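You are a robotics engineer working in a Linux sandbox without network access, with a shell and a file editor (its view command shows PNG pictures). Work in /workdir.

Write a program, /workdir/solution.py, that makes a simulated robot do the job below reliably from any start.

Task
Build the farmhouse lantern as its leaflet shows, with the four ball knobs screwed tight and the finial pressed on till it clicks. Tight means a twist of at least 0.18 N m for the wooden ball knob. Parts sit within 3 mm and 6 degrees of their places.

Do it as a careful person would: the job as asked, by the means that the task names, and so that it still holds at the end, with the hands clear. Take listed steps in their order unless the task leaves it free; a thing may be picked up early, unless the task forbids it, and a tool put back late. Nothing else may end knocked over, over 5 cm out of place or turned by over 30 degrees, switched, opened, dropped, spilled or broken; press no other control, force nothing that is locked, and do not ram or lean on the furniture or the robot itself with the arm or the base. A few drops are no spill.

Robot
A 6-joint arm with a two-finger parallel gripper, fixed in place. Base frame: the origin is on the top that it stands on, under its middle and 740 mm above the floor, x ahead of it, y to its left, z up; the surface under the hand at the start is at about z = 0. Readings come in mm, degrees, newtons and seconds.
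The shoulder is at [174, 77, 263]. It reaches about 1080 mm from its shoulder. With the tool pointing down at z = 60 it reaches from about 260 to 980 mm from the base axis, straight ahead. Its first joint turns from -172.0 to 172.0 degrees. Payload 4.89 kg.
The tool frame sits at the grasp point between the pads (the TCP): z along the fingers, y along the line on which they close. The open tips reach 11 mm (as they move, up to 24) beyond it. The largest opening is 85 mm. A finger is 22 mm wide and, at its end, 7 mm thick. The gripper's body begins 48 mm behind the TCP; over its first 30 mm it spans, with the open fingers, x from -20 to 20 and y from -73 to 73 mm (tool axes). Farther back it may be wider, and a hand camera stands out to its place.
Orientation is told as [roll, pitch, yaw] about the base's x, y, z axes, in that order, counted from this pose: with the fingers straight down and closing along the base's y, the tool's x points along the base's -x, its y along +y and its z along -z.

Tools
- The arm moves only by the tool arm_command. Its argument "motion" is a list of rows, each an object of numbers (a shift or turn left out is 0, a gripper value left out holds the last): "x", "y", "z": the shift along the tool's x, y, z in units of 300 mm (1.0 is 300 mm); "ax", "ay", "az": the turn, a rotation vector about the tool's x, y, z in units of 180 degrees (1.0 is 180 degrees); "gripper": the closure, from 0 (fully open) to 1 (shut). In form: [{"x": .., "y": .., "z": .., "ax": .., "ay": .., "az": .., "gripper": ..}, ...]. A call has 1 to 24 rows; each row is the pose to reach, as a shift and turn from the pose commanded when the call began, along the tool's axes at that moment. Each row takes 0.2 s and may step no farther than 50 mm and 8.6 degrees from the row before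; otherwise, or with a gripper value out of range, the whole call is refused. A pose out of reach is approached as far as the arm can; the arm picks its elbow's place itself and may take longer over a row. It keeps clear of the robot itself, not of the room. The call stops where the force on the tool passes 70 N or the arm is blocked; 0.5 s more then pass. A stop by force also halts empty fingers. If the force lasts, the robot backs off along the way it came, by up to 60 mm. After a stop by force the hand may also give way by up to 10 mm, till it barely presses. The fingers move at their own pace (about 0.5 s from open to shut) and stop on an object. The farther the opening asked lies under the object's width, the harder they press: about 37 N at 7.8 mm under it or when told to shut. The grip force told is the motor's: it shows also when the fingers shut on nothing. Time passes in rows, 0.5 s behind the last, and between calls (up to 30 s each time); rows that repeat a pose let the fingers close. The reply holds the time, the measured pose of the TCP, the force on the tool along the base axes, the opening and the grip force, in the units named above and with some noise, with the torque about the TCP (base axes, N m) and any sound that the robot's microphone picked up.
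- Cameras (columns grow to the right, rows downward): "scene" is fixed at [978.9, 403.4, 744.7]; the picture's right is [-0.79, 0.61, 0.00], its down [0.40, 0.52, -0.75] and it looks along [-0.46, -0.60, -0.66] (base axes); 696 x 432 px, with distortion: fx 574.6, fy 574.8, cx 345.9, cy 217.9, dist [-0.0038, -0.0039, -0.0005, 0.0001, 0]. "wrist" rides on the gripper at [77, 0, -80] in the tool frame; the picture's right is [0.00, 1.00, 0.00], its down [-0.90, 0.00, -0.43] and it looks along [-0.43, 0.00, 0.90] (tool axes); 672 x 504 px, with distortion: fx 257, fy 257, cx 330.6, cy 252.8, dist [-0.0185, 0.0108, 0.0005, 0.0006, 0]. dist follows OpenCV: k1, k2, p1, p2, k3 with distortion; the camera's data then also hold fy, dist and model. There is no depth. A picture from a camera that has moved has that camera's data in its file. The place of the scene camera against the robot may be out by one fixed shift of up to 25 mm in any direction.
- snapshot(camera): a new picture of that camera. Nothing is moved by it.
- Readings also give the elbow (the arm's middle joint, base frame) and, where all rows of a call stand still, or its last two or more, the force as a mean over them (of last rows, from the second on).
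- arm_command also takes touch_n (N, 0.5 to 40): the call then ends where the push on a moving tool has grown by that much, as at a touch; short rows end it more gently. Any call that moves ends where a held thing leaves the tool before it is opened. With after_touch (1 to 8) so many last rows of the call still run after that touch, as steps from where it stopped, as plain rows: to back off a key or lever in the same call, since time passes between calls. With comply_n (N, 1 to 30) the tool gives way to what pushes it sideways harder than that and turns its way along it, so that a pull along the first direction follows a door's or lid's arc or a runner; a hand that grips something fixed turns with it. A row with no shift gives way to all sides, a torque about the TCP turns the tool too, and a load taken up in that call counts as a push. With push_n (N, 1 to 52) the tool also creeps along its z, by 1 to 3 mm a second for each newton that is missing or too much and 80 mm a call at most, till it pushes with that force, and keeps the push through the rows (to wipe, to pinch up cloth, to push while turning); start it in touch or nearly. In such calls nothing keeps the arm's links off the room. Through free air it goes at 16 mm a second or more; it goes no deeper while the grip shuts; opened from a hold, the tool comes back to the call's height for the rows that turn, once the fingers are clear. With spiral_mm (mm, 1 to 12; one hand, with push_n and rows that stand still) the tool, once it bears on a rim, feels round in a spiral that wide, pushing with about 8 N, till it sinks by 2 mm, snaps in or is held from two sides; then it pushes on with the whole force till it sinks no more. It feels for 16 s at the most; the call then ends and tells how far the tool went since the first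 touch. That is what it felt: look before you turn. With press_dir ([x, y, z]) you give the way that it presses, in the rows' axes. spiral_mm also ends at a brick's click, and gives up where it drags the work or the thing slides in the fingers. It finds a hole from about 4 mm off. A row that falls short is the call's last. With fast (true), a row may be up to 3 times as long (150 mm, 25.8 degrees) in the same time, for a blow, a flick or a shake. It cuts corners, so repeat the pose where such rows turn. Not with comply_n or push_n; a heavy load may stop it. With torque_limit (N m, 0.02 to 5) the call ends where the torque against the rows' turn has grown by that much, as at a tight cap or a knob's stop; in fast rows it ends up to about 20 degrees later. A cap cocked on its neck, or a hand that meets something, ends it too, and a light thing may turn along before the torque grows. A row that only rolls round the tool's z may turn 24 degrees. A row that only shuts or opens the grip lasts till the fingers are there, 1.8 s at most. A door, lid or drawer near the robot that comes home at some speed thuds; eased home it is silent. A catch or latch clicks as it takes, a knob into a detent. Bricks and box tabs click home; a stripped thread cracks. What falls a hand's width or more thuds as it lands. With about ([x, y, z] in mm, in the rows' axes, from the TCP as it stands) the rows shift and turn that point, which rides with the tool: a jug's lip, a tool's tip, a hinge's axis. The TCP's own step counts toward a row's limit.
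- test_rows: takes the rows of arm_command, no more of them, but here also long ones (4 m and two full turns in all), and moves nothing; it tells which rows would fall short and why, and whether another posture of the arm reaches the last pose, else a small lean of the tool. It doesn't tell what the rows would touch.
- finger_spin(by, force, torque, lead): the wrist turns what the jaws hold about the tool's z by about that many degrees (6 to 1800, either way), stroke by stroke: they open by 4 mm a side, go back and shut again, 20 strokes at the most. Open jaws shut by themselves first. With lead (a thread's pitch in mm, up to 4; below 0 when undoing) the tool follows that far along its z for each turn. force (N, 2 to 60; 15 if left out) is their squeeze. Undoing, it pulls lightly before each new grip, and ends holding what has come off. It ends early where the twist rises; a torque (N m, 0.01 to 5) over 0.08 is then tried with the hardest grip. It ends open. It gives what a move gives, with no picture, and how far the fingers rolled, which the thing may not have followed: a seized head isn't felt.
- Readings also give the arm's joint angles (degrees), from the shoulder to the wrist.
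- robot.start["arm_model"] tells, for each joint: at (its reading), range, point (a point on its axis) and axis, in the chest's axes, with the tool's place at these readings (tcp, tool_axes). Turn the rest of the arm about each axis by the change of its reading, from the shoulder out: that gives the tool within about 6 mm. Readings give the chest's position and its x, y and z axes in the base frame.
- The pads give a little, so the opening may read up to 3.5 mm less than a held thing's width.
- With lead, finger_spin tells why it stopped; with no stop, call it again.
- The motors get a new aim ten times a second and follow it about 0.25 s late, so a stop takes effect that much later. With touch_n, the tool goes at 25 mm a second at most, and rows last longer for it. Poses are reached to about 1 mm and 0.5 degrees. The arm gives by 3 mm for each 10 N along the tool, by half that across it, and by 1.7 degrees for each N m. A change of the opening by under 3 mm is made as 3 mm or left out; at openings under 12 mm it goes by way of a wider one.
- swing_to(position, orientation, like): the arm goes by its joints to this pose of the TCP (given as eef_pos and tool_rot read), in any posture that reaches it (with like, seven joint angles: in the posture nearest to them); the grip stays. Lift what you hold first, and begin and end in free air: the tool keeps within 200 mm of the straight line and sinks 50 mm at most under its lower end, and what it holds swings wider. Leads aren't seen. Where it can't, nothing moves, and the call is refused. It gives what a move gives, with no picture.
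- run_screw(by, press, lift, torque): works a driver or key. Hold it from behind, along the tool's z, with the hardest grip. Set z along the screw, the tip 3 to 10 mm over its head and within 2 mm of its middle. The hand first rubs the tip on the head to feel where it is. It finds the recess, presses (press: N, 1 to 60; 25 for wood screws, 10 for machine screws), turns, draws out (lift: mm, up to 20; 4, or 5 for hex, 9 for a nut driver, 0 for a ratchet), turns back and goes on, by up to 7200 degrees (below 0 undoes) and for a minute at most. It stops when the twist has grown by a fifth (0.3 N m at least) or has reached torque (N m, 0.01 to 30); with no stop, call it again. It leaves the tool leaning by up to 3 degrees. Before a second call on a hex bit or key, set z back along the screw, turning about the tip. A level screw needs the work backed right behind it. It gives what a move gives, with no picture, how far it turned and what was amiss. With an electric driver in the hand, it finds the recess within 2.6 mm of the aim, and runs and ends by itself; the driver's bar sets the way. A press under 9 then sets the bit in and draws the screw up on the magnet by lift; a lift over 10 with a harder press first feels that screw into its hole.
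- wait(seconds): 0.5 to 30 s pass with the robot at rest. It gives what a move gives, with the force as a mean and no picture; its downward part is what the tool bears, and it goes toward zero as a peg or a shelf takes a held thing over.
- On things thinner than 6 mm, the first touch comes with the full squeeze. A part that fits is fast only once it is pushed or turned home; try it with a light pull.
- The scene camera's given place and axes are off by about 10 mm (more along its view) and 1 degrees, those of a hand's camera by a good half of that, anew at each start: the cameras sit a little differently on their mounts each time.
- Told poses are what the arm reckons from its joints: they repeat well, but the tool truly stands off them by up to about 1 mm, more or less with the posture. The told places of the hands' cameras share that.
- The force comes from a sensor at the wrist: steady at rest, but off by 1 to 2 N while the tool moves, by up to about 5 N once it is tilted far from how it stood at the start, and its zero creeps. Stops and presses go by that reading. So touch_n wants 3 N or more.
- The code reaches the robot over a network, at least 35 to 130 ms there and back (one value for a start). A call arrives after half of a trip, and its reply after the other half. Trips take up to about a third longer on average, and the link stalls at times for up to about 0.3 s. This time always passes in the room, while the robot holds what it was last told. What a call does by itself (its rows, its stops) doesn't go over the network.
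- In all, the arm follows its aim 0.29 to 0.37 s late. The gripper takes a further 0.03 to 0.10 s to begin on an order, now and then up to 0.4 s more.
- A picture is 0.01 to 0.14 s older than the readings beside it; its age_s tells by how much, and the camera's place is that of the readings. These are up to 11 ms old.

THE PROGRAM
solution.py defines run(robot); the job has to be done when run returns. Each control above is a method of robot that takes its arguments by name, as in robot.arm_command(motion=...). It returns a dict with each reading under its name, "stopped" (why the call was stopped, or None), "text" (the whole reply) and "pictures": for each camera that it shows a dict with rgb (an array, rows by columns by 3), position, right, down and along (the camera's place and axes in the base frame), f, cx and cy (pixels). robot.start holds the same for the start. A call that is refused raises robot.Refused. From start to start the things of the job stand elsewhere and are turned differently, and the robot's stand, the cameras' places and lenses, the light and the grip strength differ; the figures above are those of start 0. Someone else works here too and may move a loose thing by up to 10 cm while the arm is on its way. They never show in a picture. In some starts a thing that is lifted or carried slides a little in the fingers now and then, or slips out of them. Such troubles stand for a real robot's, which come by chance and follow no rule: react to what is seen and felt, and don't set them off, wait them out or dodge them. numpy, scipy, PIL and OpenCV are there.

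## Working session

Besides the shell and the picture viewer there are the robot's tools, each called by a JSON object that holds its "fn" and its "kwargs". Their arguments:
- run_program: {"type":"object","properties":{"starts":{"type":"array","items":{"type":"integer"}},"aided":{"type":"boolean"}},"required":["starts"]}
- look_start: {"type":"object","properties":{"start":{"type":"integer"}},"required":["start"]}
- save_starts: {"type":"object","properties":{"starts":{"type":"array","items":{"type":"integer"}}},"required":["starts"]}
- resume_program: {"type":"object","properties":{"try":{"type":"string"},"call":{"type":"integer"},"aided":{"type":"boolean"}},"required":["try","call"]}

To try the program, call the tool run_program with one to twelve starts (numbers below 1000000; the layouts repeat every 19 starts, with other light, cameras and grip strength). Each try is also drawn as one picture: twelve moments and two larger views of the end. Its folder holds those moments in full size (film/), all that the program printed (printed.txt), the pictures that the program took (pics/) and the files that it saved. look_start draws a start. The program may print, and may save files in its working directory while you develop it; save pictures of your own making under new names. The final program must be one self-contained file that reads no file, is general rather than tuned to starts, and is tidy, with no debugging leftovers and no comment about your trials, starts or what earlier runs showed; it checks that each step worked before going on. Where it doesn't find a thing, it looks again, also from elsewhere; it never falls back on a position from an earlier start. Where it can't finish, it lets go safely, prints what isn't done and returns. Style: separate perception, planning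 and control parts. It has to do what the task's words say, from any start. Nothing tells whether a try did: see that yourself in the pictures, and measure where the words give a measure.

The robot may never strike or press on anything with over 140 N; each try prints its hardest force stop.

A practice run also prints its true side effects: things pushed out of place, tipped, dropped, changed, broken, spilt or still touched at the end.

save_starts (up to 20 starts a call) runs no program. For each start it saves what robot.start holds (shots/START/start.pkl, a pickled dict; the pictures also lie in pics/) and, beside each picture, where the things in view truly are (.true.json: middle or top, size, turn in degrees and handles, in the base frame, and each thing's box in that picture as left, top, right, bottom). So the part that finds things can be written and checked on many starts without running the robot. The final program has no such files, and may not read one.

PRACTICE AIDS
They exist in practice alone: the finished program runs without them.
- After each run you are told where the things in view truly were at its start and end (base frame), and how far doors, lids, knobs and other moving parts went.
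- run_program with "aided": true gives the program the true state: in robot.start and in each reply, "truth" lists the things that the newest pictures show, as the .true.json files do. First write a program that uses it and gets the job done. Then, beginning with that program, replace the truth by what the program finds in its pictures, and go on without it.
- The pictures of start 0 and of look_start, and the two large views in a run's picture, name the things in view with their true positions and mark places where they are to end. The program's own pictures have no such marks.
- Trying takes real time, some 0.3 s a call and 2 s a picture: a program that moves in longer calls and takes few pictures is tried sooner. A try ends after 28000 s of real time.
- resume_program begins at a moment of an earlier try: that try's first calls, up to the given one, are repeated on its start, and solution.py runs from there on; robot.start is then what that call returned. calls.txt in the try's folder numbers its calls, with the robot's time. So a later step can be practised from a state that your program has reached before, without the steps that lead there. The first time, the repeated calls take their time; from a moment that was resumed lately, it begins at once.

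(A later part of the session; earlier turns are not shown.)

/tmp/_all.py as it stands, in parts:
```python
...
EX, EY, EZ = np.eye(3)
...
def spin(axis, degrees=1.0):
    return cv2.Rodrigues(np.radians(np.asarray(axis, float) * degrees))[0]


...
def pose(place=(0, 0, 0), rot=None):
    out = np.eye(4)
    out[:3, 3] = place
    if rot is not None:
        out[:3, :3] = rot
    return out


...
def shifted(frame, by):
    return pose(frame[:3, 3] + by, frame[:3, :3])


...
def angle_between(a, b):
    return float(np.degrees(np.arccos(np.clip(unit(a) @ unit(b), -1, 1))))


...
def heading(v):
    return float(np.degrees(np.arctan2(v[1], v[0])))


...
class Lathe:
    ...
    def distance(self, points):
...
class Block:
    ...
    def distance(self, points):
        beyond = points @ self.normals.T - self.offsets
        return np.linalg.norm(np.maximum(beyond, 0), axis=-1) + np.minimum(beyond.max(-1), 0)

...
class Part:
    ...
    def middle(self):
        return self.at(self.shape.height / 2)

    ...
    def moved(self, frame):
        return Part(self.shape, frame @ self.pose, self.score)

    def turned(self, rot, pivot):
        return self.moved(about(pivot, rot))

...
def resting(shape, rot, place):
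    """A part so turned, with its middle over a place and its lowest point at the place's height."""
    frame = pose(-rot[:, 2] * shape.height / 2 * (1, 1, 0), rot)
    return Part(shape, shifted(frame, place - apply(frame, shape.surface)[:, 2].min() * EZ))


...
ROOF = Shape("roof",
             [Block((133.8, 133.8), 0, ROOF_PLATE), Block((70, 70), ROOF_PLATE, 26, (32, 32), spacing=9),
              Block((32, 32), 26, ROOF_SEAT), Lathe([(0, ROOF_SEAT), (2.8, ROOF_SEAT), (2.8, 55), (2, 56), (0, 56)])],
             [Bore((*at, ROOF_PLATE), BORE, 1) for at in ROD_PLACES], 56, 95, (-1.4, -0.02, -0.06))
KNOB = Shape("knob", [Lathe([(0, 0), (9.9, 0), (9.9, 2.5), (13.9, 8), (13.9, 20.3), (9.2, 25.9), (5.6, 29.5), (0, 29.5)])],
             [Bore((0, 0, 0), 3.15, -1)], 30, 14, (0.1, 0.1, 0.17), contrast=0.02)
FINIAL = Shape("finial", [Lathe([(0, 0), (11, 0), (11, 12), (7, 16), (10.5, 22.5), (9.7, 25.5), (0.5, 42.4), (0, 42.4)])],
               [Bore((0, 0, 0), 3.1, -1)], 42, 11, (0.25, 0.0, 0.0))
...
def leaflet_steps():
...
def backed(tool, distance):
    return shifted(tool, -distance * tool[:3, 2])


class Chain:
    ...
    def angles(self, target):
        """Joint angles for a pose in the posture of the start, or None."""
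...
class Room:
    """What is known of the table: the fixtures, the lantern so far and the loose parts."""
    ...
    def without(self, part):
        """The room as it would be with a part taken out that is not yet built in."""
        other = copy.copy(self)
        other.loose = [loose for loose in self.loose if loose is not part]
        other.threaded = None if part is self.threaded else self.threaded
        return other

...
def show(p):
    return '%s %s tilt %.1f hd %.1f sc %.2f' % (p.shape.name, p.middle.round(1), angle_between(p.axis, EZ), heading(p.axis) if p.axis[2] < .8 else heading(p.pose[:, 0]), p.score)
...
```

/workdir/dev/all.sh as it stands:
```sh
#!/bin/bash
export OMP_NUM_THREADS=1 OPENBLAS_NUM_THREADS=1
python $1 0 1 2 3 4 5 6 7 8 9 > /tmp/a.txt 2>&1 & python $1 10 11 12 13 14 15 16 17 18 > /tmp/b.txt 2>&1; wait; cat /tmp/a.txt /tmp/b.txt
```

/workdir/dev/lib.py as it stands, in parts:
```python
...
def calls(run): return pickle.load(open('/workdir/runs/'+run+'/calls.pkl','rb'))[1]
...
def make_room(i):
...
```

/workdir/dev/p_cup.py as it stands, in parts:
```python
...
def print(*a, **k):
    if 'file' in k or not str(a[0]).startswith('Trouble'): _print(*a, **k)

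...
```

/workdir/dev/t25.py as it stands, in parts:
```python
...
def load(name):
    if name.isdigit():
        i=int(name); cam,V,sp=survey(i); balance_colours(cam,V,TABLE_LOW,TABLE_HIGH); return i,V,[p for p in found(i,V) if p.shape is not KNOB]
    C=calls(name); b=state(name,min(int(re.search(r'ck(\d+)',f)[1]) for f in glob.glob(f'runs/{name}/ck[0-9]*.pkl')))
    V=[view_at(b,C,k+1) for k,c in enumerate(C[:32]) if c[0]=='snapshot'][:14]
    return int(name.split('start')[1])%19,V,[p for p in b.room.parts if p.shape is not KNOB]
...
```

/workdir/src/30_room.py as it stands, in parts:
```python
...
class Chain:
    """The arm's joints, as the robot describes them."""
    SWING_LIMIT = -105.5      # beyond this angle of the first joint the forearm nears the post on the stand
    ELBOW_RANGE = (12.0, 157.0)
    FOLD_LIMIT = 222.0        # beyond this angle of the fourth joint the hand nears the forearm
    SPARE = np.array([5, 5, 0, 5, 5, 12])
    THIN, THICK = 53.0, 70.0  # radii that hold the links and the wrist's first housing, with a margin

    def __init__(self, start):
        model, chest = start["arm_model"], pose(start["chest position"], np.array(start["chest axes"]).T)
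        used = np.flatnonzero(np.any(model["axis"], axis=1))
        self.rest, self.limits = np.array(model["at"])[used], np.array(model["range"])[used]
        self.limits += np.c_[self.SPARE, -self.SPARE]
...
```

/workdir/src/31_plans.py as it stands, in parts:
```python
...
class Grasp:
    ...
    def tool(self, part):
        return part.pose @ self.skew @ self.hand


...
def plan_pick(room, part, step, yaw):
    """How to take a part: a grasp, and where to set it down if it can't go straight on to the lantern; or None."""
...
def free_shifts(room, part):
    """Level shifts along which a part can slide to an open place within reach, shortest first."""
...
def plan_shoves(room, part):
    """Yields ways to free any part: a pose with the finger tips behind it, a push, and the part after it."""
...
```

```bash
cd /workdir && grep -n "test\|tow\|TROUBLE" runs/042_start11/log.txt | cut -c1-260 | head -30; time dev/all.sh dev/t8.py | cut -c1-330
```

```text
5:[878] tow True rail [ 172.9 -119.1   14.3] tilt 7.0 hd 88.7 sc 0.79 [183.93 -64.13  40.79] [-0.68 -0.39 -0.62] [86.6 50.   0. ] rail [231.7 -59.3   7. ] tilt 0.0 hd 54.6 sc 0.00
6:[879] test would fall short: row 16 (row 16: the arm would meet the robot's body; short by 19.0 mm and 0.0 degrees; another posture of the arm reaches the last pose) [270.53 -14.13  40.79]
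7:[879] tow True rail [ 172.9 -119.1   14.3] tilt 7.0 hd 88.7 sc 0.79 [183.93 -64.13  40.79] [-0.68 -0.39 -0.62] [86.6 50.   0. ] rail [231.7 -59.3   7. ] tilt 0.0 hd 54.6 sc 0.00
8:[880] test would fall short: row 21 (row 21: the arm would meet the robot's body; short by 19.0 mm and 0.0 degrees; another posture of the arm reaches the last pose) [270.53 -14.13  40.79]
9:[880] tow True rail [ 172.9 -119.1   14.3] tilt 7.0 hd 88.7 sc 0.79 [184.55 -65.91  40.79] [-0.74 -0.27 -0.62] [93.97 34.2   0.  ] rail [235.6 -72.4   7. ] tilt 0.0 hd 49.5 sc 0.00
10:[881] test would fall short: row 15 (row 15: the arm would meet the robot's body; short by 15.0 mm and 0.0 degrees; another posture of the arm reaches the last pose) [278.52 -31.71  40.79]
11:[881] tow True rail [ 172.9 -119.1   14.3] tilt 7.0 hd 88.7 sc 0.79 [184.55 -65.91  40.79] [-0.74 -0.27 -0.62] [93.97 34.2   0.  ] rail [235.6 -72.4   7. ] tilt 0.0 hd 49.5 sc 0.00
12:[882] test would fall short: row 20 (row 20: the arm would meet the robot's body; short by 15.0 mm and 0.0 degrees; another posture of the arm reaches the last pose) [278.52 -31.71  40.79]
13:[882] tow True rail [ 172.9 -119.1   14.3] tilt 7.0 hd 88.7 sc 0.79 [184.55 -71.27  40.79] [-0.74  0.27 -0.62] [86.6 50.   0. ] rail [231.7 -59.3   7. ] tilt 0.0 hd 54.6 sc 0.00
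14:[883] test would fall short: row 13 (row 13: the arm would meet the robot's body; short by 15.0 mm and 0.0 degrees; another posture of the arm reaches the last pose) [271.16 -21.27  40.79]
15:[883] tow True rail [ 172.9 -119.1   14.3] tilt 7.0 hd 88.7 sc 0.79 [178.9  -70.14  42.44] [-0.56  0.32 -0.77] [93.97 34.2   0.  ] rail [235.6 -72.4   7. ] tilt 0.0 hd 49.5 sc 0.00
16:[884] test would fall short: row 12 (row 12: the arm would meet the robot's body; short by 41.0 mm and 0.0 degrees; another posture of the arm reaches the last pose) [272.87 -35.94  42.44]
17:[884] tow True rail [ 172.9 -119.1   14.3] tilt 7.0 hd 88.7 sc 0.79 [182.87 -62.3   40.79] [-0.68 -0.39 -0.62] [86.6 50.   0. ] rail [231.7 -59.3   7. ] tilt 0.0 hd 54.6 sc 0.00
0 40s cu14 ca14 ra14/84 ra14/84 ra14/69 ra14/69 sp14 sp14 sp14 sp14 ra10 ra3 ra14 ra>0(2,l12)14 ro14 kn14 kn14 kn14 kn>0(10,l11)14 fi>90(21,l0)>0(18,l40)14
1 24s cu14 ca14 ra14/84 ra14/84 ra14/69 ra14/69 sp14 sp14 sp14 sp14 ra14 ra14 ra1 ra10 ro10 kn14 kn14 kn14 kn14 fi>0(18,l40)14
2 33s cu14 ca14 ra14/84 ra14/84 ra14/69 ra14/69 sp14 sp14 sp14 sp14 ra14 ra14 ra10 ra>0(-1,l0)14 ro>0(6,l23)14 kn14 kn14 kn14 kn14 fi>90(21,l0)>0(16,l35)14
3 24s cu14 ca14 ra14/84 ra14/84 ra14/69 ra14/69 sp14 sp14 sp14 sp14 ra14 ra10 ra7 ra>0(-10,l24)14 ro10 kn14 kn14 kn14 kn14 fi>90(18,l0)>0(18,l40)14
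4 24s cu14 ca14 ra14/84 ra14/84 ra14/69 ra14/69 sp14 sp14 sp14 sp14 ra14 ra14 ra10 ra0 ro14 kn14 kn14 kn14 kn14 fi>0(17,l34)14
5 31s cu14 ca14 ra14/84 ra14/84 ra14/69 ra14/69 sp14 sp14 sp14 sp14 ra14 ra14 ra10 ra>0(6,l29)14 roNOPLAN(roof [ -12.8 -360.5   34.8] tilt 5.6 hd 23.1 sc 0.74) kn14 kn14 kn14 kn14 fi>0(17,l38)14
6 16s cu14 ca14 ra14/84 ra14/84 ra14/69 ra14/69 sp14 sp14 sp14 sp14 ra14 ra14 ra14 ra14 ro14 kn14 kn14 kn14 kn14 fi>90(14,l0)>0(17,l40)14
7 33s cu14 ca14 ra14/84 ra14/84 ra14/69 ra14/69 sp14 sp14 sp14 sp14 ra14 ra8 ra10 ra4 ro>0(6,l23)14 kn14 kn14 kn14 kn>0(10,l11)14 fi>0(17,l38)14
8 32s cu14 ca14 ra14/84 ra14/84 ra14/69 ra14/69 sp14 sp14 sp14 sp14 ra14 ra14 ra-3 ra>0(6,l23)14 ro>0(6,l23)14 kn14 kn14 kn14 kn14 fi>0(18,l44)14
9 27s cu14 ca14 ra14/84 ra14/84 ra14/69 ra14/69 sp14 sp14 sp14 sp14 ra12 ra14 ra10 ra10 ro>0(2,l29)14 kn14 kn14 kn14 kn14 fi>90(21,l0)>0(17,l40)14
10 25s cu13 ca14 ra14/84 ra14/84 ra14/69 ra14/69 sp14 sp14 sp14 sp14 ra14 ra13 ra10 ra10 ro>0(6,l23)14 kn14 kn14 kn14 kn14 fi>90(21,l0)>0(16,l35)14
11 59s cu14 ca14 ra14/84 ra14/84 ra14/69 ra14/69 sp14 sp14 sp14 sp>90(16,l20)>0(19,l40)14 ra14 ra14 ra>0(6,l20)14 raTOW([184.24 -64.15  40.79] [86.6 50.   0. ] rail [232.1 -59.4   7. ] tilt 0.0 hd 54.6 sc 0.00 12s)>0(-2,l48)14 ro>0(6,l23)14 kn14 kn14 kn14 kn>90(20,l0)>0(19,l35)14 fi>90(20,l0)>0(17,l40)14
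12 21s cu14 ca14 ra14/84 ra14/84 ra14/69 ra14/69 sp14 sp14 sp14 sp14 ra14 ra13 ra10 ra7 ro>0(6,l23)14 kn14 kn14 kn>0(19,l45)14 kn>0(18,l45)14 fi>0(16,l40)14
13 29s cu14 ca14 ra14/84 ra14/84 ra14/69 ra14/69 sp14 sp14 sp14 sp14 ra14 ra14 ra10 ra7 ro10 kn14 kn14 kn14 kn>0(10,l11)14 fi>90(21,l0)>0(18,l45)14
14 51s cu14 ca14 ra14/84 ra14/84 ra14/69 ra14/69 sp14 sp14 sp14 sp>0(10,l11)14 ra14 ra14 ra-1 ra>0(3,l23)14 ro>0(-2,l47)14 kn14 kn14 kn14 kn14 fi>90(20,l0)>0(15,l54)14
15 26s cu14 ca14 ra14/84 ra12/84 ra14/69 ra14/69 sp14 sp14 sp14 sp>0(10,l11)14 ra14 ra12 ra>0(1,l16)14 ra>45(14,l0)14 ro10 kn14 kn14 kn14 knNONE fi>0(17,l35)14
16 24s cu14 ca14 ra14/84 ra14/84 ra14/69 ra14/69 sp14 sp14 sp14 sp14 ra14 ra13 ra6 ra>46(7,l14)14 ro10 kn14 kn14 kn14 kn>89(14,l0)>0(18,l34)14 fi>90(21,l0)>0(16,l35)14
17 23s cu14 ca14 ra14/84 ra14/84 ra14/69 ra14/69 sp14 sp14 sp14 sp14 ra14 ra14 ra14 ra14 ro10 kn14 kn14 kn14 kn>0(10,l11)14 fi>90(20,l0)>0(17,l40)14
18 26s cu14 ca14 ra14/84 ra14/84 ra14/69 ra14/69 sp14 sp14 sp14 sp14 ra14 ra14 ra10 ra>0(1,l18)14 ro10 kn14 kn14 kn14 kn14 fi>90(20,l0)>0(18,l45)14
real	4m45.997s
user	9m17.157s
sys	0m8.663s
```

```bash
cd /workdir && for r in 027_start81 030_start100 035_start5; do echo $r; grep -n "plan roof\|tow" runs/$r/log.txt | cut -c1-220 | head -4; done; cat dev/lib.py | head -40
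```

```text
027_start81
385:[423] plan roof [ -12.3 -359.9   35.5] tilt 5.6 hd 23.3 sc 0.62 merit -2 lean 43 roof [ 227.  -370.5   37. ] tilt 0.0 hd -30.0 sc 0.00
401:[442] plan roof [ 227.2 -371.1   36.5] tilt 0.2 hd -29.6 sc 0.72 merit 14 lean 0 None
030_start100
376:[402] plan roof [ -10.7 -360.5   36. ] tilt 5.3 hd 23.3 sc 0.78 merit -2 lean 43 roof [ 228.5 -371.5   37. ] tilt 0.0 hd -30.0 sc 0.00
392:[421] plan roof [ 228.  -371.2   36.9] tilt 0.3 hd -29.6 sc 0.77 merit 14 lean 0 None
035_start5
559:[672] plan roof [ -11.9 -359.9   35.7] tilt 5.3 hd 23.2 sc 0.80 merit -2 lean 43 roof [ 227.  -371.5   37. ] tilt 0.0 hd -30.0 sc 0.00
575:[691] plan roof [ 227.2 -372.    36.7] tilt 0.3 hd -30.3 sc 0.72 merit 14 lean 0 None
import glob,pickle,json,os,sys,time
src=''.join(open(f).read() for f in sorted(glob.glob('/workdir/src/*.py')))
src+=open('/workdir/dev/debug.py').read()
open('/tmp/_all.py','w').write(src)
exec(compile(src,'/tmp/_all.py','exec'))
_D['dir']='/tmp/replay';os.makedirs('/tmp/replay',exist_ok=True)
np.set_printoptions(precision=2,suppress=True,linewidth=170)
def survey_dir(i): return [d for d in glob.glob(f'/workdir/runs/00[567]_start{i}')][0]
def start_camera(i):
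    s=pickle.load(open(f'/workdir/shots/{i%19}/start.pkl','rb'))
    return Camera(s['pictures']['wrist'],pose(s['eef_pos'],Rotation.from_euler('xyz',s['tool_rot'],degrees=True).as_matrix()@FINGERS_DOWN))
def load_old(d,cam):
    V=[]
    for p in pickle.load(open(d+'/log.pkl','rb')):
        if p['cam']!='wrist': continue
        p['rgb']=cv2.imdecode(p['png'],1); v=View(cam,p,p['eef'],p['opening']); v.tag=p['tag']; V.append(v)
    return V
def survey(i):
    cam=start_camera(i); V=load_old(survey_dir(i),cam); f=f'/workdir/dev/cal{i}.pkl'
    if os.path.exists(f): cam.mount,sp=pickle.load(open(f,'rb'))
    else:
        sp=calibrate(cam,V); pickle.dump((cam.mount,sp),open(f,'wb'))
    return cam,V,sp
def truth(i):
    return json.load(open(f'/workdir/shots/{i%19}/pics/000_scene.true.json'))['things']
def save(name,rgb): cv2.imwrite(f'/workdir/v/{name}.png',np.ascontiguousarray(np.clip(rgb,0,255).astype(np.uint8)[...,::-1]))
def tile(ims,n):
    h=max(i.shape[0] for i in ims);w=max(i.shape[1] for i in ims)
    ims=[np.pad(i,((0,h-i.shape[0]),(0,w-i.shape[1]),(0,0))) for i in ims]
    ims+= [np.zeros_like(ims[0])]*(-len(ims)%n)
    return np.vstack([np.hstack(ims[k:k+n]) for k in range(0,len(ims),n)])
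def crop(v,c,r,n=330,parts=(),others=(),gamma=1,col=(0,255,0)):
    c=np.array(c,float);d=unit(c-v.eye);a=np.cross(d,EZ) if abs(d[2])<.995 else EX;a=unit(a);b=np.cross(d,a)
    u,w=np.meshgrid(np.linspace(-r,r,n),np.linspace(-r,r,n))
    o=cv2.remap(v.rgb,v.project(c+u[...,None]*a+w[...,None]*b).astype('f4'),None,cv2.INTER_CUBIC)
    o=(255*(o/255.)**gamma).astype(np.uint8)
    for p in parts:
        P=visible_outline(p,v,others)[0]-v.eye;P=P*((c-v.eye)@d/(P@d))[:,None]+v.eye-c
        for x,y in zip(P@a,P@b): cv2.circle(o,(int(((x+r)/2/r*(n-1))*8),int(((y+r)/2/r*(n-1))*8)),7,col,-1,shift=3)
    return o
```

```bash
cd /workdir && cat > dev/t64.py <<'EOF'
exec(open('/workdir/dev/lib.py').read())
room=make_room(5)
steps=leaflet_steps()
room.built=steps[:14]
room.loose=[p for p in room.loose if p.shape in (ROOF,KNOB,FINIAL)]
p=[q for q in room.loose if q.shape is ROOF][0]
print(show(p))
for lim in (222,230,250,360):
    room.chain.limits[3,1]=lim
    for dx,dy in ((0,0),(1,0),(2,0),(0,1)):
        q=p.moved(pose((dx,dy,0))); r=room.without(p); r.loose.append(q)
        plan=plan_pick(r,q,steps[14],0)
        if plan:
            t=plan[0].tool(q); print(lim,dx,dy,plan[0].merit,angle_between(t[:3,2],-EZ),[room.chain.angles(x) for x in (t,backed(t,70),shifted(backed(t,70),90*EZ))])
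        else: print(lim,dx,dy,None)
EOF
export OMP_NUM_THREADS=1 OPENBLAS_NUM_THREADS=1; python dev/t64.py; grep -n "plan roof" runs/040_start5/log.txt runs/039_start8/log.txt | cut -c1-200
```

```text
roof [ -12.8 -360.5   34.8] tilt 5.6 hd 23.1 sc 0.74
222 0 0 None
222 1 0 None
222 2 0 None
222 0 1 None
230 0 0 -1.754512626988312 42.95649444954011 [array([ -99.9 ,   45.18,  153.2 ,  226.62,  123.83, -130.61]), array([ -91.  ,   26.79,  156.37,  205.59,  127.65, -120.69]), array([ -91.  ,   -1.71,  153.94,  174.65,  127.65, -120.69])]
230 1 0 -1.754512626988312 42.95649444954011 [array([ -99.69,   45.11,  153.18,  226.4 ,  123.93, -130.38]), array([ -90.78,   26.7 ,  156.32,  205.28,  127.73, -120.43]), array([ -90.78,   -1.72,  153.87,  174.41,  127.73, -120.43])]
230 2 0 -1.754512626988312 42.95649444954011 [array([ -99.48,   45.03,  153.16,  226.17,  124.03, -130.16]), array([ -90.56,   26.61,  156.26,  204.98,  127.81, -120.18]), array([ -90.56,   -1.74,  153.8 ,  174.18,  127.81, -120.18])]
230 0 1 -1.754512626988312 42.95649444954011 [array([ -99.94,   45.29,  153.34,  226.89,  123.81, -130.65]), array([ -91.  ,   26.82,  156.52,  205.76,  127.65, -120.69]), array([ -91.  ,   -1.85,  154.07,  174.64,  127.65, -120.69])]
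250 0 0 -1.754512626988312 42.95649444954011 [array([ -99.9 ,   45.18,  153.2 ,  226.62,  123.83, -130.61]), array([ -91.  ,   26.79,  156.37,  205.59,  127.65, -120.69]), array([ -91.  ,   -1.71,  153.94,  174.65,  127.65, -120.69])]
250 1 0 -1.754512626988312 42.95649444954011 [array([ -99.69,   45.11,  153.18,  226.4 ,  123.93, -130.38]), array([ -90.78,   26.7 ,  156.32,  205.28,  127.73, -120.43]), array([ -90.78,   -1.72,  153.87,  174.41,  127.73, -120.43])]
250 2 0 -1.754512626988312 42.95649444954011 [array([ -99.48,   45.03,  153.16,  226.17,  124.03, -130.16]), array([ -90.56,   26.61,  156.26,  204.98,  127.81, -120.18]), array([ -90.56,   -1.74,  153.8 ,  174.18,  127.81, -120.18])]
250 0 1 -1.754512626988312 42.95649444954011 [array([ -99.94,   45.29,  153.34,  226.89,  123.81, -130.65]), array([ -91.  ,   26.82,  156.52,  205.76,  127.65, -120.69]), array([ -91.  ,   -1.85,  154.07,  174.64,  127.65, -120.69])]
360 0 0 -1.754512626988312 42.95649444954011 [array([ -99.9 ,   45.18,  153.2 ,  226.62,  123.83, -130.61]), array([ -91.  ,   26.79,  156.37,  205.59,  127.65, -120.69]), array([ -91.  ,   -1.71,  153.94,  174.65,  127.65, -120.69])]
360 1 0 -1.754512626988312 42.95649444954011 [array([ -99.69,   45.11,  153.18,  226.4 ,  123.93, -130.38]), array([ -90.78,   26.7 ,  156.32,  205.28,  127.73, -120.43]), array([ -90.78,   -1.72,  153.87,  174.41,  127.73, -120.43])]
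360 2 0 -1.754512626988312 42.95649444954011 [array([ -99.48,   45.03,  153.16,  226.17,  124.03, -130.16]), array([ -90.56,   26.61,  156.26,  204.98,  127.81, -120.18]), array([ -90.56,   -1.74,  153.8 ,  174.18,  127.81, -120.18])]
360 0 1 -1.754512626988312 42.95649444954011 [array([ -99.94,   45.29,  153.34,  226.89,  123.81, -130.65]), array([ -91.  ,   26.82,  156.52,  205.76,  127.65, -120.69]), array([ -91.  ,   -1.85,  154.07,  174.64,  127.65, -120.69])]
runs/040_start5/log.txt:6:[767] plan roof [ 404.3 -331.9   67.5] tilt 106.1 hd 61.8 sc 0.57 merit 3 lean 34 roof [ 652.  -271.5   74.2] tilt 26.0 hd 92.6 sc 0.00
runs/040_start5/log.txt:36:[809] plan roof [ 666.4 -248.9   34.2] tilt 141.6 hd -9.3 sc 0.73 merit 6 lean 58 roof [ 652.  -296.5   74.2] tilt 26.0 hd -152.6 sc 0.00
runs/040_start5/log.txt:53:[829] plan roof [ 646.9 -272.8   36.3] tilt 0.3 hd -147.3 sc 0.69 merit 14 lean 0 None
runs/039_start8/log.txt:5:[952] plan roof [ 487.9 -299.7   34.6] tilt 141.7 hd 105.4 sc 0.83 merit 2 lean 64 roof [ 476.5 -345.5   75.6] tilt 26.0 hd 48.1 sc 0.00
runs/039_start8/log.txt:32:[994] plan roof [ 523.2 -337.5   36.6] tilt 0.3 hd 40.1 sc 0.77 merit 14 lean 0 None
```

```bash
cd /workdir && cat > dev/t65.py <<'EOF'
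import glob,pickle,re,numpy as np,sys
# largest j4 seen per try, with j5, j6 and what the robot said
out=[]
for d in sorted(glob.glob('runs/0[2-4]*_start*')):
    try: txt=open(d+'/calls.txt').read()
    except Exception: continue
    try: C=pickle.load(open(d+'/calls.pkl','rb'))
    except Exception: continue
    best=None
    for k,c in enumerate(C):
        r=None
        for x in (c if isinstance(c,(tuple,list)) else [c]):
            if isinstance(x,dict) and 'joint angles' in x: r=x
        if r is None: continue
        j=r['joint angles']
        if best is None or j[4]>best[0][4]: best=(j,k,r.get('stopped'),r.get('text','')[-0:0])
    if best and best[0][4]>205: print(d,best,flush=True)
EOF
sed -n 40,80p dev/lib.py | cut -c1-220; grep -n "TROUBLE\|hindered\|tow" runs/035_start11/log.txt | cut -c1-330 | tail -12
```

```text
    return o
def lying(shape,c,h,mid=None):
    R=align(EZ,level(h));return Part(shape,pose(np.array(c)-R[:,2]*(mid or shape.height/2),R))

byname={s.name:s for s in KIT}
def found(i,V):
    f=f'/workdir/dev/found{i}.pkl'
    if os.path.exists(f): return [Part(byname[n],p,s) for n,p,s in pickle.load(open(f,'rb'))]
    F=find_parts(V,(-150,-600),(1050,110),KIT); pickle.dump([(p.shape.name,p.pose,p.score) for p in F],open(f,'wb')); return F
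class _B: pass
def state(run,call):
    d='/workdir/runs/'+run; b=_B(); b.arm=_B(); b.arm.camera=Camera.__new__(Camera); b.chain=Chain.__new__(Chain); load_state(d,call,b); return b
def calls(run): return pickle.load(open('/workdir/runs/'+run+'/calls.pkl','rb'))[1]
def view_at(b,C,k):
    """view of the snapshot that is call number k (1-based)"""
    p=dict(C[k-1][2]['pictures']['wrist']); p['rgb']=cv2.imdecode(p['rgb'],1)
    r=next(c[2] for c in C[k-1::-1] if c and 'eef_pos' in c[2]); return View(b.arm.camera,p,r['eef_pos'],r['opening'])
def make_room(i):
    f=f'/workdir/dev/room{i}.pkl'
    st=pickle.load(open(f'/workdir/shots/{i}/start.pkl','rb'))
    if not os.path.exists(f):
        lo,hi=TABLE_LOW,TABLE_HIGH
        cam,V,sp=survey(i); balance_colours(cam,V,lo,hi); F=found(i,V)
        room=Room(Chain(st),Fixtures(Chart(V,lo,hi),sp,[p for p in F if p.shape in (BASE,ROOF)]),F)
        room.base=examine(room.base,best_views(room.base,V),[])
        room.loose=[examine(p,best_views(p,V),[]) if abs(room.fixtures.inside_mat(p.middle))<p.shape.radius and p.shape is not KNOB else p for p in room.loose]
        pickle.dump(({**room.fixtures.__dict__,'chart':None},[_flat(p) for p in room.parts]),open(f,'wb'))
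    d,P=pickle.load(open(f,'rb')); fx=Fixtures.__new__(Fixtures); fx.__dict__.update(d)
    return Room(Chain(st),fx,[_part(*p) for p in P])
def topmap(room,s=1,x0=-200,y0=100,w=1300,h=800):
    fx=room.fixtures; im=np.zeros((int(h*s),int(w*s),3),np.uint8)
    for P,c in ((fx.points,(90,90,90)),(fx.points[fx.points[:,2]>9],(255,0,0)),(room.STAND,(0,0,255)),*[(p.surface,(0,255,0)) for p in room.parts]):
        for x,y,z in P[::2]: cv2.circle(im,(int((x-x0)*s),int((y0-y)*s)),1,c)
    return im
633:[772] TROUBLE the rail slipped out of the fingers
717:[878] tow True rail [ 173.1 -119.1   14.6] tilt 7.3 hd 88.9 sc 0.79 [179.16 -69.28  42.44] [-0.6   0.22 -0.77] [86.6 50.   0. ] rail [231.8 -59.4   7. ] tilt 0.0 hd 54.6 sc 0.00
719:[879] TROUBLE a pose is out of the robot's reach
730:[899] TROUBLE the hand can't get at the rail
741:[919] TROUBLE the hand can't get at the rail
752:[939] TROUBLE the hand can't get at the rail
763:[959] TROUBLE the hand can't get at the rail
774:[979] TROUBLE the hand can't get at the rail
785:[999] TROUBLE the hand can't get at the rail
796:[1019] TROUBLE the hand can't get at the rail
807:[1039] TROUBLE the hand can't get at the rail
818:[1059] TROUBLE the hand can't get at the rail
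```

```bash
cd /workdir && cat > dev/t65.py <<'EOF'
import glob,pickle,re,numpy as np,sys
for d in sorted(glob.glob('runs/0[2-4]*_start*')):
    try: C=pickle.load(open(d+'/calls.pkl','rb'))[1]
    except Exception: continue
    best=None
    for k,c in enumerate(C):
        if not c or 'joint angles' not in c[2]: continue
        r=c[2]; j=r['joint angles']
        if best is None or j[4]>best[0][4]: best=(j,k,r.get('stopped'),'short' in r['text'] or 'reach' in r['text'])
    if best and best[0][4]>208: print(d,best,flush=True)
EOF
timeout 500 python dev/t65.py | cut -c1-200; sed -n 718p runs/035_start11/log.txt | cut -c1-400; grep -l "hindered" runs/03[4-9]*/log.txt; grep -h "hindered" runs/03[4-9]*/log.txt | cut -c1-420 | head -5
```

```text
runs/021_start22 ([-77.9, 45.8, 0.0, 143.7, 218.5, 61.2, 139.6], 1065, None, False)
runs/023_start43 ([-100.0, 45.3, 0.0, 153.4, 227.1, 123.8, -130.7], 442, None, False)
runs/023_start55 ([-85.4, 18.4, 0.0, 156.4, 210.7, 92.7, 68.7], 268, None, False)
runs/024_start62 ([-99.7, 45.3, 0.0, 153.4, 227.0, 124.1, -130.6], 439, None, False)
runs/027_start81 ([-100.0, 44.9, 0.0, 153.2, 226.5, 123.8, 49.0], 427, None, False)
runs/030_start100 ([-99.4, 44.9, 0.0, 153.1, 226.2, 124.3, -130.5], 406, None, False)
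runs/035_start0 ([-59.3, 44.9, 0.0, 141.8, 227.7, 69.7, -21.9], 514, "stopped in row 7: the force on the tool changed by as much as was asked; the commanded pose now lies on the row's line, as far alo
runs/035_start5 ([-100.0, 45.6, 0.0, 153.3, 227.6, 124.0, -131.3], 676, None, False)
runs/035_start6 ([-69.1, 52.5, 0.0, 134.0, 234.5, 58.8, -25.1], 479, None, False)
runs/035_start8 ([-58.1, 44.6, 0.0, 142.4, 221.9, 91.0, 1.6], 598, None, False)
runs/038_start8 ([-61.3, 48.0, 0.0, 123.4, 211.5, 68.5, -23.6], 156, "stopped in row 7: the force on the tool changed by as much as was asked; the commanded pose now lies on the row's line, as far alo
[879] test would fall short: row 12 (row 12: the arm would meet the robot's body; short by 49.0 mm and 0.0 degrees; no clear posture reaches the last pose from here) [179.16 -69.28  42.44]
runs/035_start6/log.txt
[471] rows 5 None {} [ 485.6 -386.8   67.5] err [ 47.55 -27.22 -38.45  -0.    -0.     0.  ] F [0.3, -0.9, 1.6] op 34.6 it was hindered ["out of reach, approached as far as the arm can: row 1 (row 1: the arm would meet the robot's body; short by 9.0 mm and 0.0 degrees)"]
[471] TROUBLE the arm was stopped: it was hindered
[473] rows 6 None {} [ 485.6 -386.8   67.4] err [ 28.43 -16.29 -53.04  -0.    -0.     0.  ] F [0.3, -0.6, 1.6] op 44.5 it was hindered ["out of reach, approached as far as the arm can: row 1 (row 1: the arm would meet the robot's body; short by 20.0 mm and 0.0 degrees)"]
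[473] TROUBLE the arm was stopped: it was hindered
[475] rows 6 None {} [ 485.6 -386.8   67.4] err [ 28.43 -16.29 -52.94  -0.    -0.     0.  ] F [0.3, -1.0, 1.3] op 54.3 it was hindered ["out of reach, approached as far as the arm can: row 1 (row 1: the arm would meet the robot's body; short by 20.0 mm and 0.0 degrees)"]
```

```bash
cd /workdir && sed -i 's/FOLD_LIMIT = 222.0 /FOLD_LIMIT = 231.0 /' src/30_room.py && grep -n FOLD_LIMIT src/30_room.py | head -1 && cat > dev/t64.py <<'EOF'
exec(open('/workdir/dev/lib.py').read())
room=make_room(5)
steps=leaflet_steps()
room.built=steps[:14]
room.loose=[p for p in room.loose if p.shape in (ROOF,KNOB,FINIAL)]
p=[q for q in room.loose if q.shape is ROOF][0]
print(show(p), bool(plan_pick(room,p,steps[14],0)))
room.chain.limits[3,1]=222
t=time.time()
print([np.round(s) for s in free_shifts(room.without(p),p)])
for tool,shift,after in itertools.islice(plan_shoves(room,p),3):
    print(tool[:3,3],tool[:3,2],shift,show(after),time.time()-t, bool(plan_pick(room.without(p),after,steps[14],0)))
print(time.time()-t)
EOF
export OMP_NUM_THREADS=1 OPENBLAS_NUM_THREADS=1; python dev/t64.py
```

```text
18:    FOLD_LIMIT = 231.0        # beyond this angle of the fourth joint the hand nears the forearm
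roof [ -12.8 -360.5   34.8] tilt 5.6 hd 23.1 sc 0.74 True
[]
2.0766375064849854
```

```bash
cd /workdir && cat > dev/t64.py <<'EOF'
exec(open('/workdir/dev/lib.py').read())
room=make_room(5)
steps=leaflet_steps()
room.built=steps[:14]
room.loose=[p for p in room.loose if p.shape in (ROOF,KNOB,FINIAL)]
p=[q for q in room.loose if q.shape is ROOF][0]
for dx,dy,dt in ((0,0,0),(-3,0,0),(3,0,0),(0,3,0),(0,-3,0),(0,0,3),(0,0,-3),(-6,6,0),(-15,0,0),(0,15,0),(-30,0,0),(-20,20,0),(-20,-30,0),(0,0,20),(0,0,-20),(0,0,45)):
    q=p.moved(pose((dx,dy,0))).turned(spin(EZ,dt),p.middle); r=room.without(p); r.loose.append(q)
    plan=plan_pick(r,q,steps[14],0)
    if plan:
        t=plan[0].tool(q); print(dx,dy,dt,'%.0f %.0f'%(plan[0].merit,angle_between(t[:3,2],-EZ)),[np.round(room.chain.angles(x)) for x in (t,backed(t,70))])
    else: print(dx,dy,dt,None, bool(next(plan_shoves(r,q),None)))
EOF
export OMP_NUM_THREADS=1 OPENBLAS_NUM_THREADS=1; python dev/t64.py; cat dev/t43.py
```

```text
0 0 0 -2 43 [array([-100.,   45.,  153.,  227.,  124., -131.]), array([ -91.,   27.,  156.,  206.,  128., -121.])]
-3 0 0 -2 43 [array([-101.,   45.,  153.,  227.,  124., -131.]), array([ -92.,   27.,  157.,  206.,  127., -121.])]
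3 0 0 -2 43 [array([ -99.,   45.,  153.,  226.,  124., -130.]), array([ -90.,   27.,  156.,  205.,  128., -120.])]
0 3 0 -8 43 [array([-100.,   45.,  154.,  227.,  124., -131.]), array([ -91.,   26.,  157.,  205.,  128., -121.])]
0 -3 0 -2 43 [array([-100.,   45.,  153.,  226.,  124., -130.]), array([ -91.,   27.,  156.,  205.,  128., -121.])]
0 0 3 -2 46 [array([-105.,   32.,  115.,  107.,  115.,  -34.]), array([-102.,   31.,  105.,   96.,  113.,  -32.])]
0 0 -3 -2 43 [array([ -99.,   43.,  152.,  222.,  126., -126.]), array([ -90.,   25.,  155.,  199.,  129., -116.])]
-6 6 0 None False
-15 0 0 None False
0 15 0 None False
-30 0 0 None False
-20 20 0 None False
-20 -30 0 -2 43 [array([-103.,   44.,  149.,  223.,  122., -134.]), array([ -95.,   28.,  153.,  206.,  126., -125.])]
0 0 20 2 34 [array([-105.,   25.,  126.,  128.,  116.,  -54.]), array([-101.,   21.,  119.,  115.,  114.,  -51.])]
0 0 -20 2 31 [array([-103.,   27.,  148.,  187.,  119., -108.]), array([ -97.,   11.,  147.,  166.,  120., -101.])]
0 0 45 2 34 [array([-101.,   25.,  134.,  147.,  122.,  -77.]), array([-96.,  17., 129., 131., 121., -71.])]
exec(open('/workdir/dev/lib.py').read())
rooms=[make_room(i) for i in range(19)]
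pool={s:[p for r in rooms for p in [r.base]+r.loose if p.shape is s] for s in KIT}
def layout(seed):
    rng=np.random.default_rng(seed); r0=rooms[rng.integers(19)]; fx=r0.fixtures
    hard=np.vstack([Room.STAND,fx.points[fx.points[:,2]>9.1]]); parts=[]
    for s,n in KIT.items():
        for _ in range(n):
            while True:
                p=pool[s][rng.integers(len(pool[s]))]
                xy=p.middle[:2]+rng.normal(0,22,2); yaw=rng.uniform(0,360) if rng.random()<.7 else 0
                rot=p.pose[:3,:3] if p.tilt>30 else spin(EZ,heading(p.pose[:3,0]))
                q=resting(s,spin(EZ,yaw)@rot,np.r_[xy,0]); q=q.moved(pose(float(fx.floor(q.middle))*EZ))
                if fx.floor(q.middle)==0 and fx.inside_mat(q.surface[q.surface[:,2]<9]).max()>0: 
                    if s in (RAIL,ROOF,BASE): q=q.moved(pose(9*EZ))
                    else: continue
                if q.distance(hard).min()>5 and all(q.distance(o.surface).min()>8 for o in parts if np.linalg.norm((o.middle-q.middle)[:2])<220): break
            q.score=.8; parts.append(tidied(q))
    return Room(r0.chain,fx,parts)
if __name__=='__main__':
  for i in range(int(sys.argv[1]),int(sys.argv[2])):
    room=layout(i)
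    out=[];t=time.time();yaw=0
    for step in leaflet_steps():
        m='';hand=None
        for k in range(5):
            p=easiest(room,step,yaw)
            n=len(list(itertools.islice(look_poses(room,p.middle,yaw,125,[],[q for q in room.near(p.middle,150) if q is not p]),2)))
            if n<2: m+='LOOK%d'%n
            plan=plan_pick(room,p,step,yaw)
            if not plan:
                tow=(p.shape is RAIL and p.tilt<STANDING and next(plan_tows(room,p,step,yaw),None)); m+='TOW' if tow else ''
                if not tow: tow=next(plan_shoves(room,p),None); m+='SHOVE' if tow else ''
                room.loose.remove(p)
                if tow: room.loose.append(tow[2]); continue
                m+='NOPLAN(%s)'%show(p);break
            room.loose.remove(p)
            g,d=plan
            if not d: hand=g.hand; break
            m+='>'
            if p.shape is RAIL: d=resting(RAIL,spin(EZ,heading(d.pose[:,0])),d.middle*(1,1,0)+9*EZ)
            d.score=.8;room.loose.append(tidied(d))
        else: m+='LOOP'; room.loose.pop()
        if hand is not None:
            hp=Part(step.shape,inv(hand)); tool=seated_hand(room,step,hp,seating(room,step,hp,yaw)); yaw=hand_yaw(tool)
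        if m.strip('>') or len(m)>2: out.append('%d:'%len(room.built)+step.shape.name[:2]+m)
        room.built.append(step)
    print(i,'%.0fs'%(time.time()-t),room.base.middle[:2].round(),*out,flush=True)
```

```bash
cd /workdir && cat > dev/t66.py <<'EOF'
exec(open('/workdir/dev/lib.py').read())
for i in range(19):
    r=make_room(i); p=[q for q in r.loose if q.shape is ROOF][0]
    print(i,p.middle.round(),'tilt %.0f hd %.0f'%(p.tilt,heading(p.pose[:3,0])%90),'base',r.base.middle[:2].round(),'mat',r.fixtures.mat_frame[:2,3].round(),np.round(r.fixtures.mat_half),'%.0f'%heading(r.fixtures.mat_frame[:3,0]))
EOF
export OMP_NUM_THREADS=1 OPENBLAS_NUM_THREADS=1; python dev/t66.py; cat src/12_kit.py
```

```text
0 [ 106. -433.   37.] tilt 0 hd 19 base [479. -76.] mat [ 459. -287.] [430. 170.] 0
1 [  63. -366.   37.] tilt 0 hd 53 base [ 430. -255.] mat [ 431. -300.] [430. 171.] 0
2 [  26. -401.   36.] tilt 0 hd 83 base [ 418. -206.] mat [ 432. -301.] [429. 171.] 0
3 [  51. -422.   37.] tilt 0 hd 23 base [ 456. -186.] mat [ 430. -300.] [430. 171.] 0
4 [  84. -439.   37.] tilt 0 hd 0 base [ 437. -246.] mat [ 438. -291.] [430. 172.] 0
5 [ -13. -361.   35.] tilt 6 hd 23 base [ 429. -255.] mat [ 431. -300.] [429. 171.] 0
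6 [ 109. -384.   36.] tilt 0 hd 87 base [ 494. -127.] mat [ 480. -299.] [430. 171.] 0
7 [  56. -348.   36.] tilt 0 hd 33 base [ 419. -163.] mat [ 432. -300.] [430. 171.] 0
8 [  22. -363.   37.] tilt 0 hd 85 base [ 434. -117.] mat [ 431. -301.] [429. 170.] 0
9 [  -9. -363.   34.] tilt 6 hd 78 base [ 431. -255.] mat [ 432. -300.] [429. 171.] 0
10 [  50. -356.   38.] tilt 0 hd 40 base [ 428. -255.] mat [ 430. -300.] [429. 170.] 0
11 [  43. -331.   36.] tilt 0 hd 2 base [ 380. -251.] mat [ 383. -297.] [429. 171.] 1
12 [  46. -345.   37.] tilt 0 hd 39 base [ 423. -101.] mat [ 430. -301.] [428. 171.] 0
13 [  49. -415.   38.] tilt 0 hd 76 base [ 443. -187.] mat [ 429. -300.] [430. 171.] 0
14 [ -48. -381.   35.] tilt 0 hd 33 base [ 367. -250.] mat [ 382. -302.] [429. 171.] 0
15 [  84. -334.   36.] tilt 0 hd 2 base [432. -90.] mat [ 437. -306.] [430. 171.] 0
16 [  60. -396.   38.] tilt 0 hd 74 base [ 430. -255.] mat [ 430. -300.] [430. 171.] 0
17 [  70. -341.   39.] tilt 1 hd 16 base [ 483. -141.] mat [ 481. -299.] [429. 172.] 0
18 [  51. -396.   37.] tilt 0 hd 18 base [ 429. -254.] mat [ 430. -299.] [429. 171.] 0


ROD_OFFSET, ROD_TOP, SLAB_TOP, STUD_TOP, BORE = 50.0, 178.0, 22.0, 29.0, 3.65
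LEDGE = 158.0                 # where the thinner, threaded end of a rod begins
CUP_FLOOR, CUP_HOLE, ROOF_PLATE, ROOF_SEAT = 12.5, 5.2, 8.0, 48.0
WAX, FLAME = 69.6, 75.0       # heights of the candle's rim and of its flame's middle
ROD_PLACES = [(x * ROD_OFFSET, y * ROD_OFFSET) for x, y in ((1, 1), (-1, 1), (-1, -1), (1, -1))]

BASE = Shape("base",
             [Block((149.7, 149.7), 4, SLAB_TOP, spacing=5),
              Lathe([(0, SLAB_TOP), (3.9, SLAB_TOP), (3.9, STUD_TOP - 1), (2.9, STUD_TOP), (0, STUD_TOP)])]
             + [Lathe([(0, SLAB_TOP), (2.8, SLAB_TOP), (2.8, ROD_TOP - 1), (2, ROD_TOP), (0, ROD_TOP)], at, 4)
                for at in ROD_PLACES], [], ROD_TOP, 107, (-0.5, -0.02, -0.05))
CUP = Shape("cup", [Lathe([(0, 0), (28.8, 0), (28.8, 21.5), (25.7, 21.5), (25.7, CUP_FLOOR), (0, CUP_FLOOR)])],
            [Bore((0, 0, CUP_FLOOR), 25.5, 1), Bore((0, 0, 0), CUP_HOLE, -1)], 22, 30, (0.1, -0.02, -0.03))
CANDLE = Shape("candle", [Lathe([(0, 0), (24.9, 0), (24.9, WAX), (20.2, WAX), (19, 66), (0, 66)], spacing=3),
                          Lathe([(0, 66), (1.5, 68), (3.3, 73), (0, 84)])], [], 84, 25, (0.25, 0.03, 0.09))
RAIL = Shape("rail", [Block((127.8, 23.8), 0, 13.9)],
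             [Bore((x, 0, z), BORE, up) for x in (-ROD_OFFSET, ROD_OFFSET) for z, up in ((0, -1), (13.9, 1))],
             14, 66, (-0.4, 0.27, 0.27))
SPINDLE = Shape("spindle",
                [Lathe([(0, 0), (12, 0), (12, 12), (9.5, 15), (12, 20), (12, 60), (9.5, 65), (12, 68), (12, 80), (0, 80)])],
                [Bore((0, 0, 0), 3.45, -1), Bore((0, 0, 80), 3.45, 1)], 80, 12, (0.25, 0.0, 0.0))
ROOF = Shape("roof",
             [Block((133.8, 133.8), 0, ROOF_PLATE), Block((70, 70), ROOF_PLATE, 26, (32, 32), spacing=9),
              Block((32, 32), 26, ROOF_SEAT), Lathe([(0, ROOF_SEAT), (2.8, ROOF_SEAT), (2.8, 55), (2, 56), (0, 56)])],
             [Bore((*at, ROOF_PLATE), BORE, 1) for at in ROD_PLACES], 56, 95, (-1.4, -0.02, -0.06))
KNOB = Shape("knob", [Lathe([(0, 0), (9.9, 0), (9.9, 2.5), (13.9, 8), (13.9, 20.3), (9.2, 25.9), (5.6, 29.5), (0, 29.5)])],
             [Bore((0, 0, 0), 3.15, -1)], 30, 14, (0.1, 0.1, 0.17), contrast=0.02)
FINIAL = Shape("finial", [Lathe([(0, 0), (11, 0), (11, 12), (7, 16), (10.5, 22.5), (9.7, 25.5), (0.5, 42.4), (0, 42.4)])],
               [Bore((0, 0, 0), 3.1, -1)], 42, 11, (0.25, 0.0, 0.0))
KIT = {BASE: 1, ROOF: 1, RAIL: 8, CANDLE: 1, CUP: 1, SPINDLE: 4, FINIAL: 1, KNOB: 4}

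FLOORS = (0.0, 9.0)               # the table's top and the mat's
TABLE_TONE, MAT_TONE, FLAME_TONE = (0.04, 0.10, 0.165), (0.1, 0.0, 0.0), (0.1, 0.13, 0.32)
STANDING = 22.0                   # a part that is tilted less counts as standing


@dataclass(eq=False)
class Rest:
    """A way in which a shape can lie on a level floor."""
    shape: Shape
    roll: float               # about the shape's x axis, from upright
    lift: float               # of its middle over the floor
    mark: float               # height of its plainest outline
    width: float              # of its narrow side, seen from above
    yaws: tuple = (0,)

    def part(self, place, floor, yaw):
        rot = spin(EZ, yaw) @ spin(EX, self.roll)
        return Part(self.shape, pose(np.array([*place, floor + self.lift]) - rot[:, 2] * self.shape.height / 2, rot))


RESTS = [Rest(BASE, 0, 89, SLAB_TOP, 150, range(0, 90, 3)),
         Rest(ROOF, 0, 28, ROOF_PLATE, 134, range(0, 90, 3)),
         Rest(RAIL, 0, 7, 14, 24, range(0, 180, 4)),
         Rest(RAIL, 90, 12, 24, 14, range(0, 180, 4)),
         Rest(CANDLE, 0, 42, 70, 50),
         Rest(CANDLE, 90, 25, 25, 50, range(0, 360, 12)),
         Rest(CUP, 0, 11, 21, 58),
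         Rest(SPINDLE, 0, 40, 80, 24),
         Rest(SPINDLE, 90, 12, 12, 24, range(0, 180, 9)),
         Rest(FINIAL, 90, 11, 11, 22, range(0, 360, 15)),
         Rest(FINIAL, 0, 21, 12, 22),
         Rest(KNOB, 0, 15, 14, 28),
         Rest(KNOB, 90, 14, 14, 28, range(0, 360, 30))]


@dataclass
class Grip:
    """How a part is taken."""
    width: float
    tips: float               # height of the finger tips over its foot, when it stands
    turns: range              # the hand's possible turns about its axis
    waist: float = None       # where along its axis it is taken, when it lies


ROUND = range(0, 360, 15)
GRIPS = {CUP: Grip(57.6, 6, ROUND, 11), CANDLE: Grip(50, 44, ROUND, 40), SPINDLE: Grip(24, 63, ROUND, 45),
         KNOB: Grip(28, 10, ROUND, 16), FINIAL: Grip(22, 4, ROUND, 13.5),
         RAIL: Grip(24, 3, range(0, 360, 180)), ROOF: Grip(32, 29, range(0, 360, 90))}


@dataclass
class Step:
    """One part of the lantern, with its seat in the base's frame."""
    shape: Shape
    seat: np.ndarray
    entry: float              # height of its foot where it meets what guides it
    view_from: tuple          # where it is held, from there and in the hand's axes, to look at both

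    @property
    def rise(self):
        return self.entry - self.seat[2, 3]

    @property
    def pin(self):
        """For a part that goes on the roof: the pin that takes it, in the base's frame."""
        profile = [(0, 0), (2.8, 0), (2.8, self.rise - 1), (2, self.rise), (0, self.rise)]
        return Part(Shape("pin", [Lathe(profile, spacing=1.0)], [], self.rise, 3, BASE.tone), self.seat)


def leaflet_steps():
    def rails(height, turn):
        return [Step(RAIL, pose(rot=spin(EZ, turn)) @ pose((0, side * ROD_OFFSET, height)), ROD_TOP, (0, 28, -22))
                for side in (1, -1)]

    spindles = SLAB_TOP + 2 * RAIL.height
    upper = spindles + SPINDLE.height
    roof = upper + 2 * RAIL.height
    return [Step(CUP, pose((0, 0, SLAB_TOP)), STUD_TOP, (0, 0, -75)),
            Step(CANDLE, pose((0, 0, SLAB_TOP + CUP_FLOOR)), SLAB_TOP + CUP.height, (0, 0, -55)),
            *rails(SLAB_TOP, 0), *rails(SLAB_TOP + RAIL.height, 90),
            *(Step(SPINDLE, pose((*place, spindles)), ROD_TOP, (0, 0, -45)) for place in ROD_PLACES),
            *rails(upper, 90), *rails(upper + RAIL.height, 0),
            Step(ROOF, pose((0, 0, roof)), ROD_TOP, (-40, 0, -22)),
            *(Step(KNOB, pose((*place, roof + ROOF_PLATE)), ROD_TOP, (0, 0, -32)) for place in ROD_PLACES),
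            Step(FINIAL, pose((0, 0, roof + ROOF_SEAT)), roof + ROOF.height, (0, 0, -28))]
```

```bash
cd /workdir && cat > dev/t67.py <<'EOF'
exec(open('/workdir/dev/lib.py').read())
room=make_room(5)
steps=leaflet_steps()
room.built=steps[:14]
room.loose=[]
for y in map(int,sys.argv[1:]):
  for x in (-60,-45,-30,-15,0,20,45):
    s=''
    for yaw in range(0,90,10):
        q=resting(ROOF,spin(EZ,yaw),np.array([x,y,9.0 if x>-5 else 4.]))
        q.score=.8
        if q.distance(Room.STAND).min()<4: s+='x'; continue
        room.loose=[q]
        plan=plan_pick(room,q,steps[14],0)
        s+='.' if plan else 'N'
    print(y,x,s,flush=True)
EOF
export OMP_NUM_THREADS=1 OPENBLAS_NUM_THREADS=1; time (python dev/t67.py -330 -350 -370 > /tmp/a.txt & python dev/t67.py -395 -420 -450 > /tmp/b.txt; wait); paste /tmp/a.txt /tmp/b.txt
```

```text
-330 -60 ..NNN....	-395 -60 ...N.....
-330 -45 ..NN.....	-395 -45 .........
-330 -30 ..N......	-395 -30 .........
-330 -15 ..N......	-395 -15 .........
-330 0 .........	-395 0 .........
-330 20 .........	-395 20 .........
-330 45 .........	-395 45 .........
-350 -60 ..NN.....	-420 -60 ...N.....
-350 -45 ..NN.....	-420 -45 ...N.....
-350 -30 .........	-420 -30 .........
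-350 -15 .........	-420 -15 .........
-350 0 .........	-420 0 .........
-350 20 .........	-420 20 .........
-350 45 .........	-420 45 .........
-370 -60 ...N.....	-450 -60 ....N....
-370 -45 .........	-450 -45 .........
-370 -30 .........	-450 -30 .........
-370 -15 .........	-450 -15 .........
-370 0 .........	-450 0 .........
-370 20 .........	-450 20 .........
-370 45 .........	-450 45 .........
real	4m29.825s
user	7m0.112s
sys	0m1.624s
```

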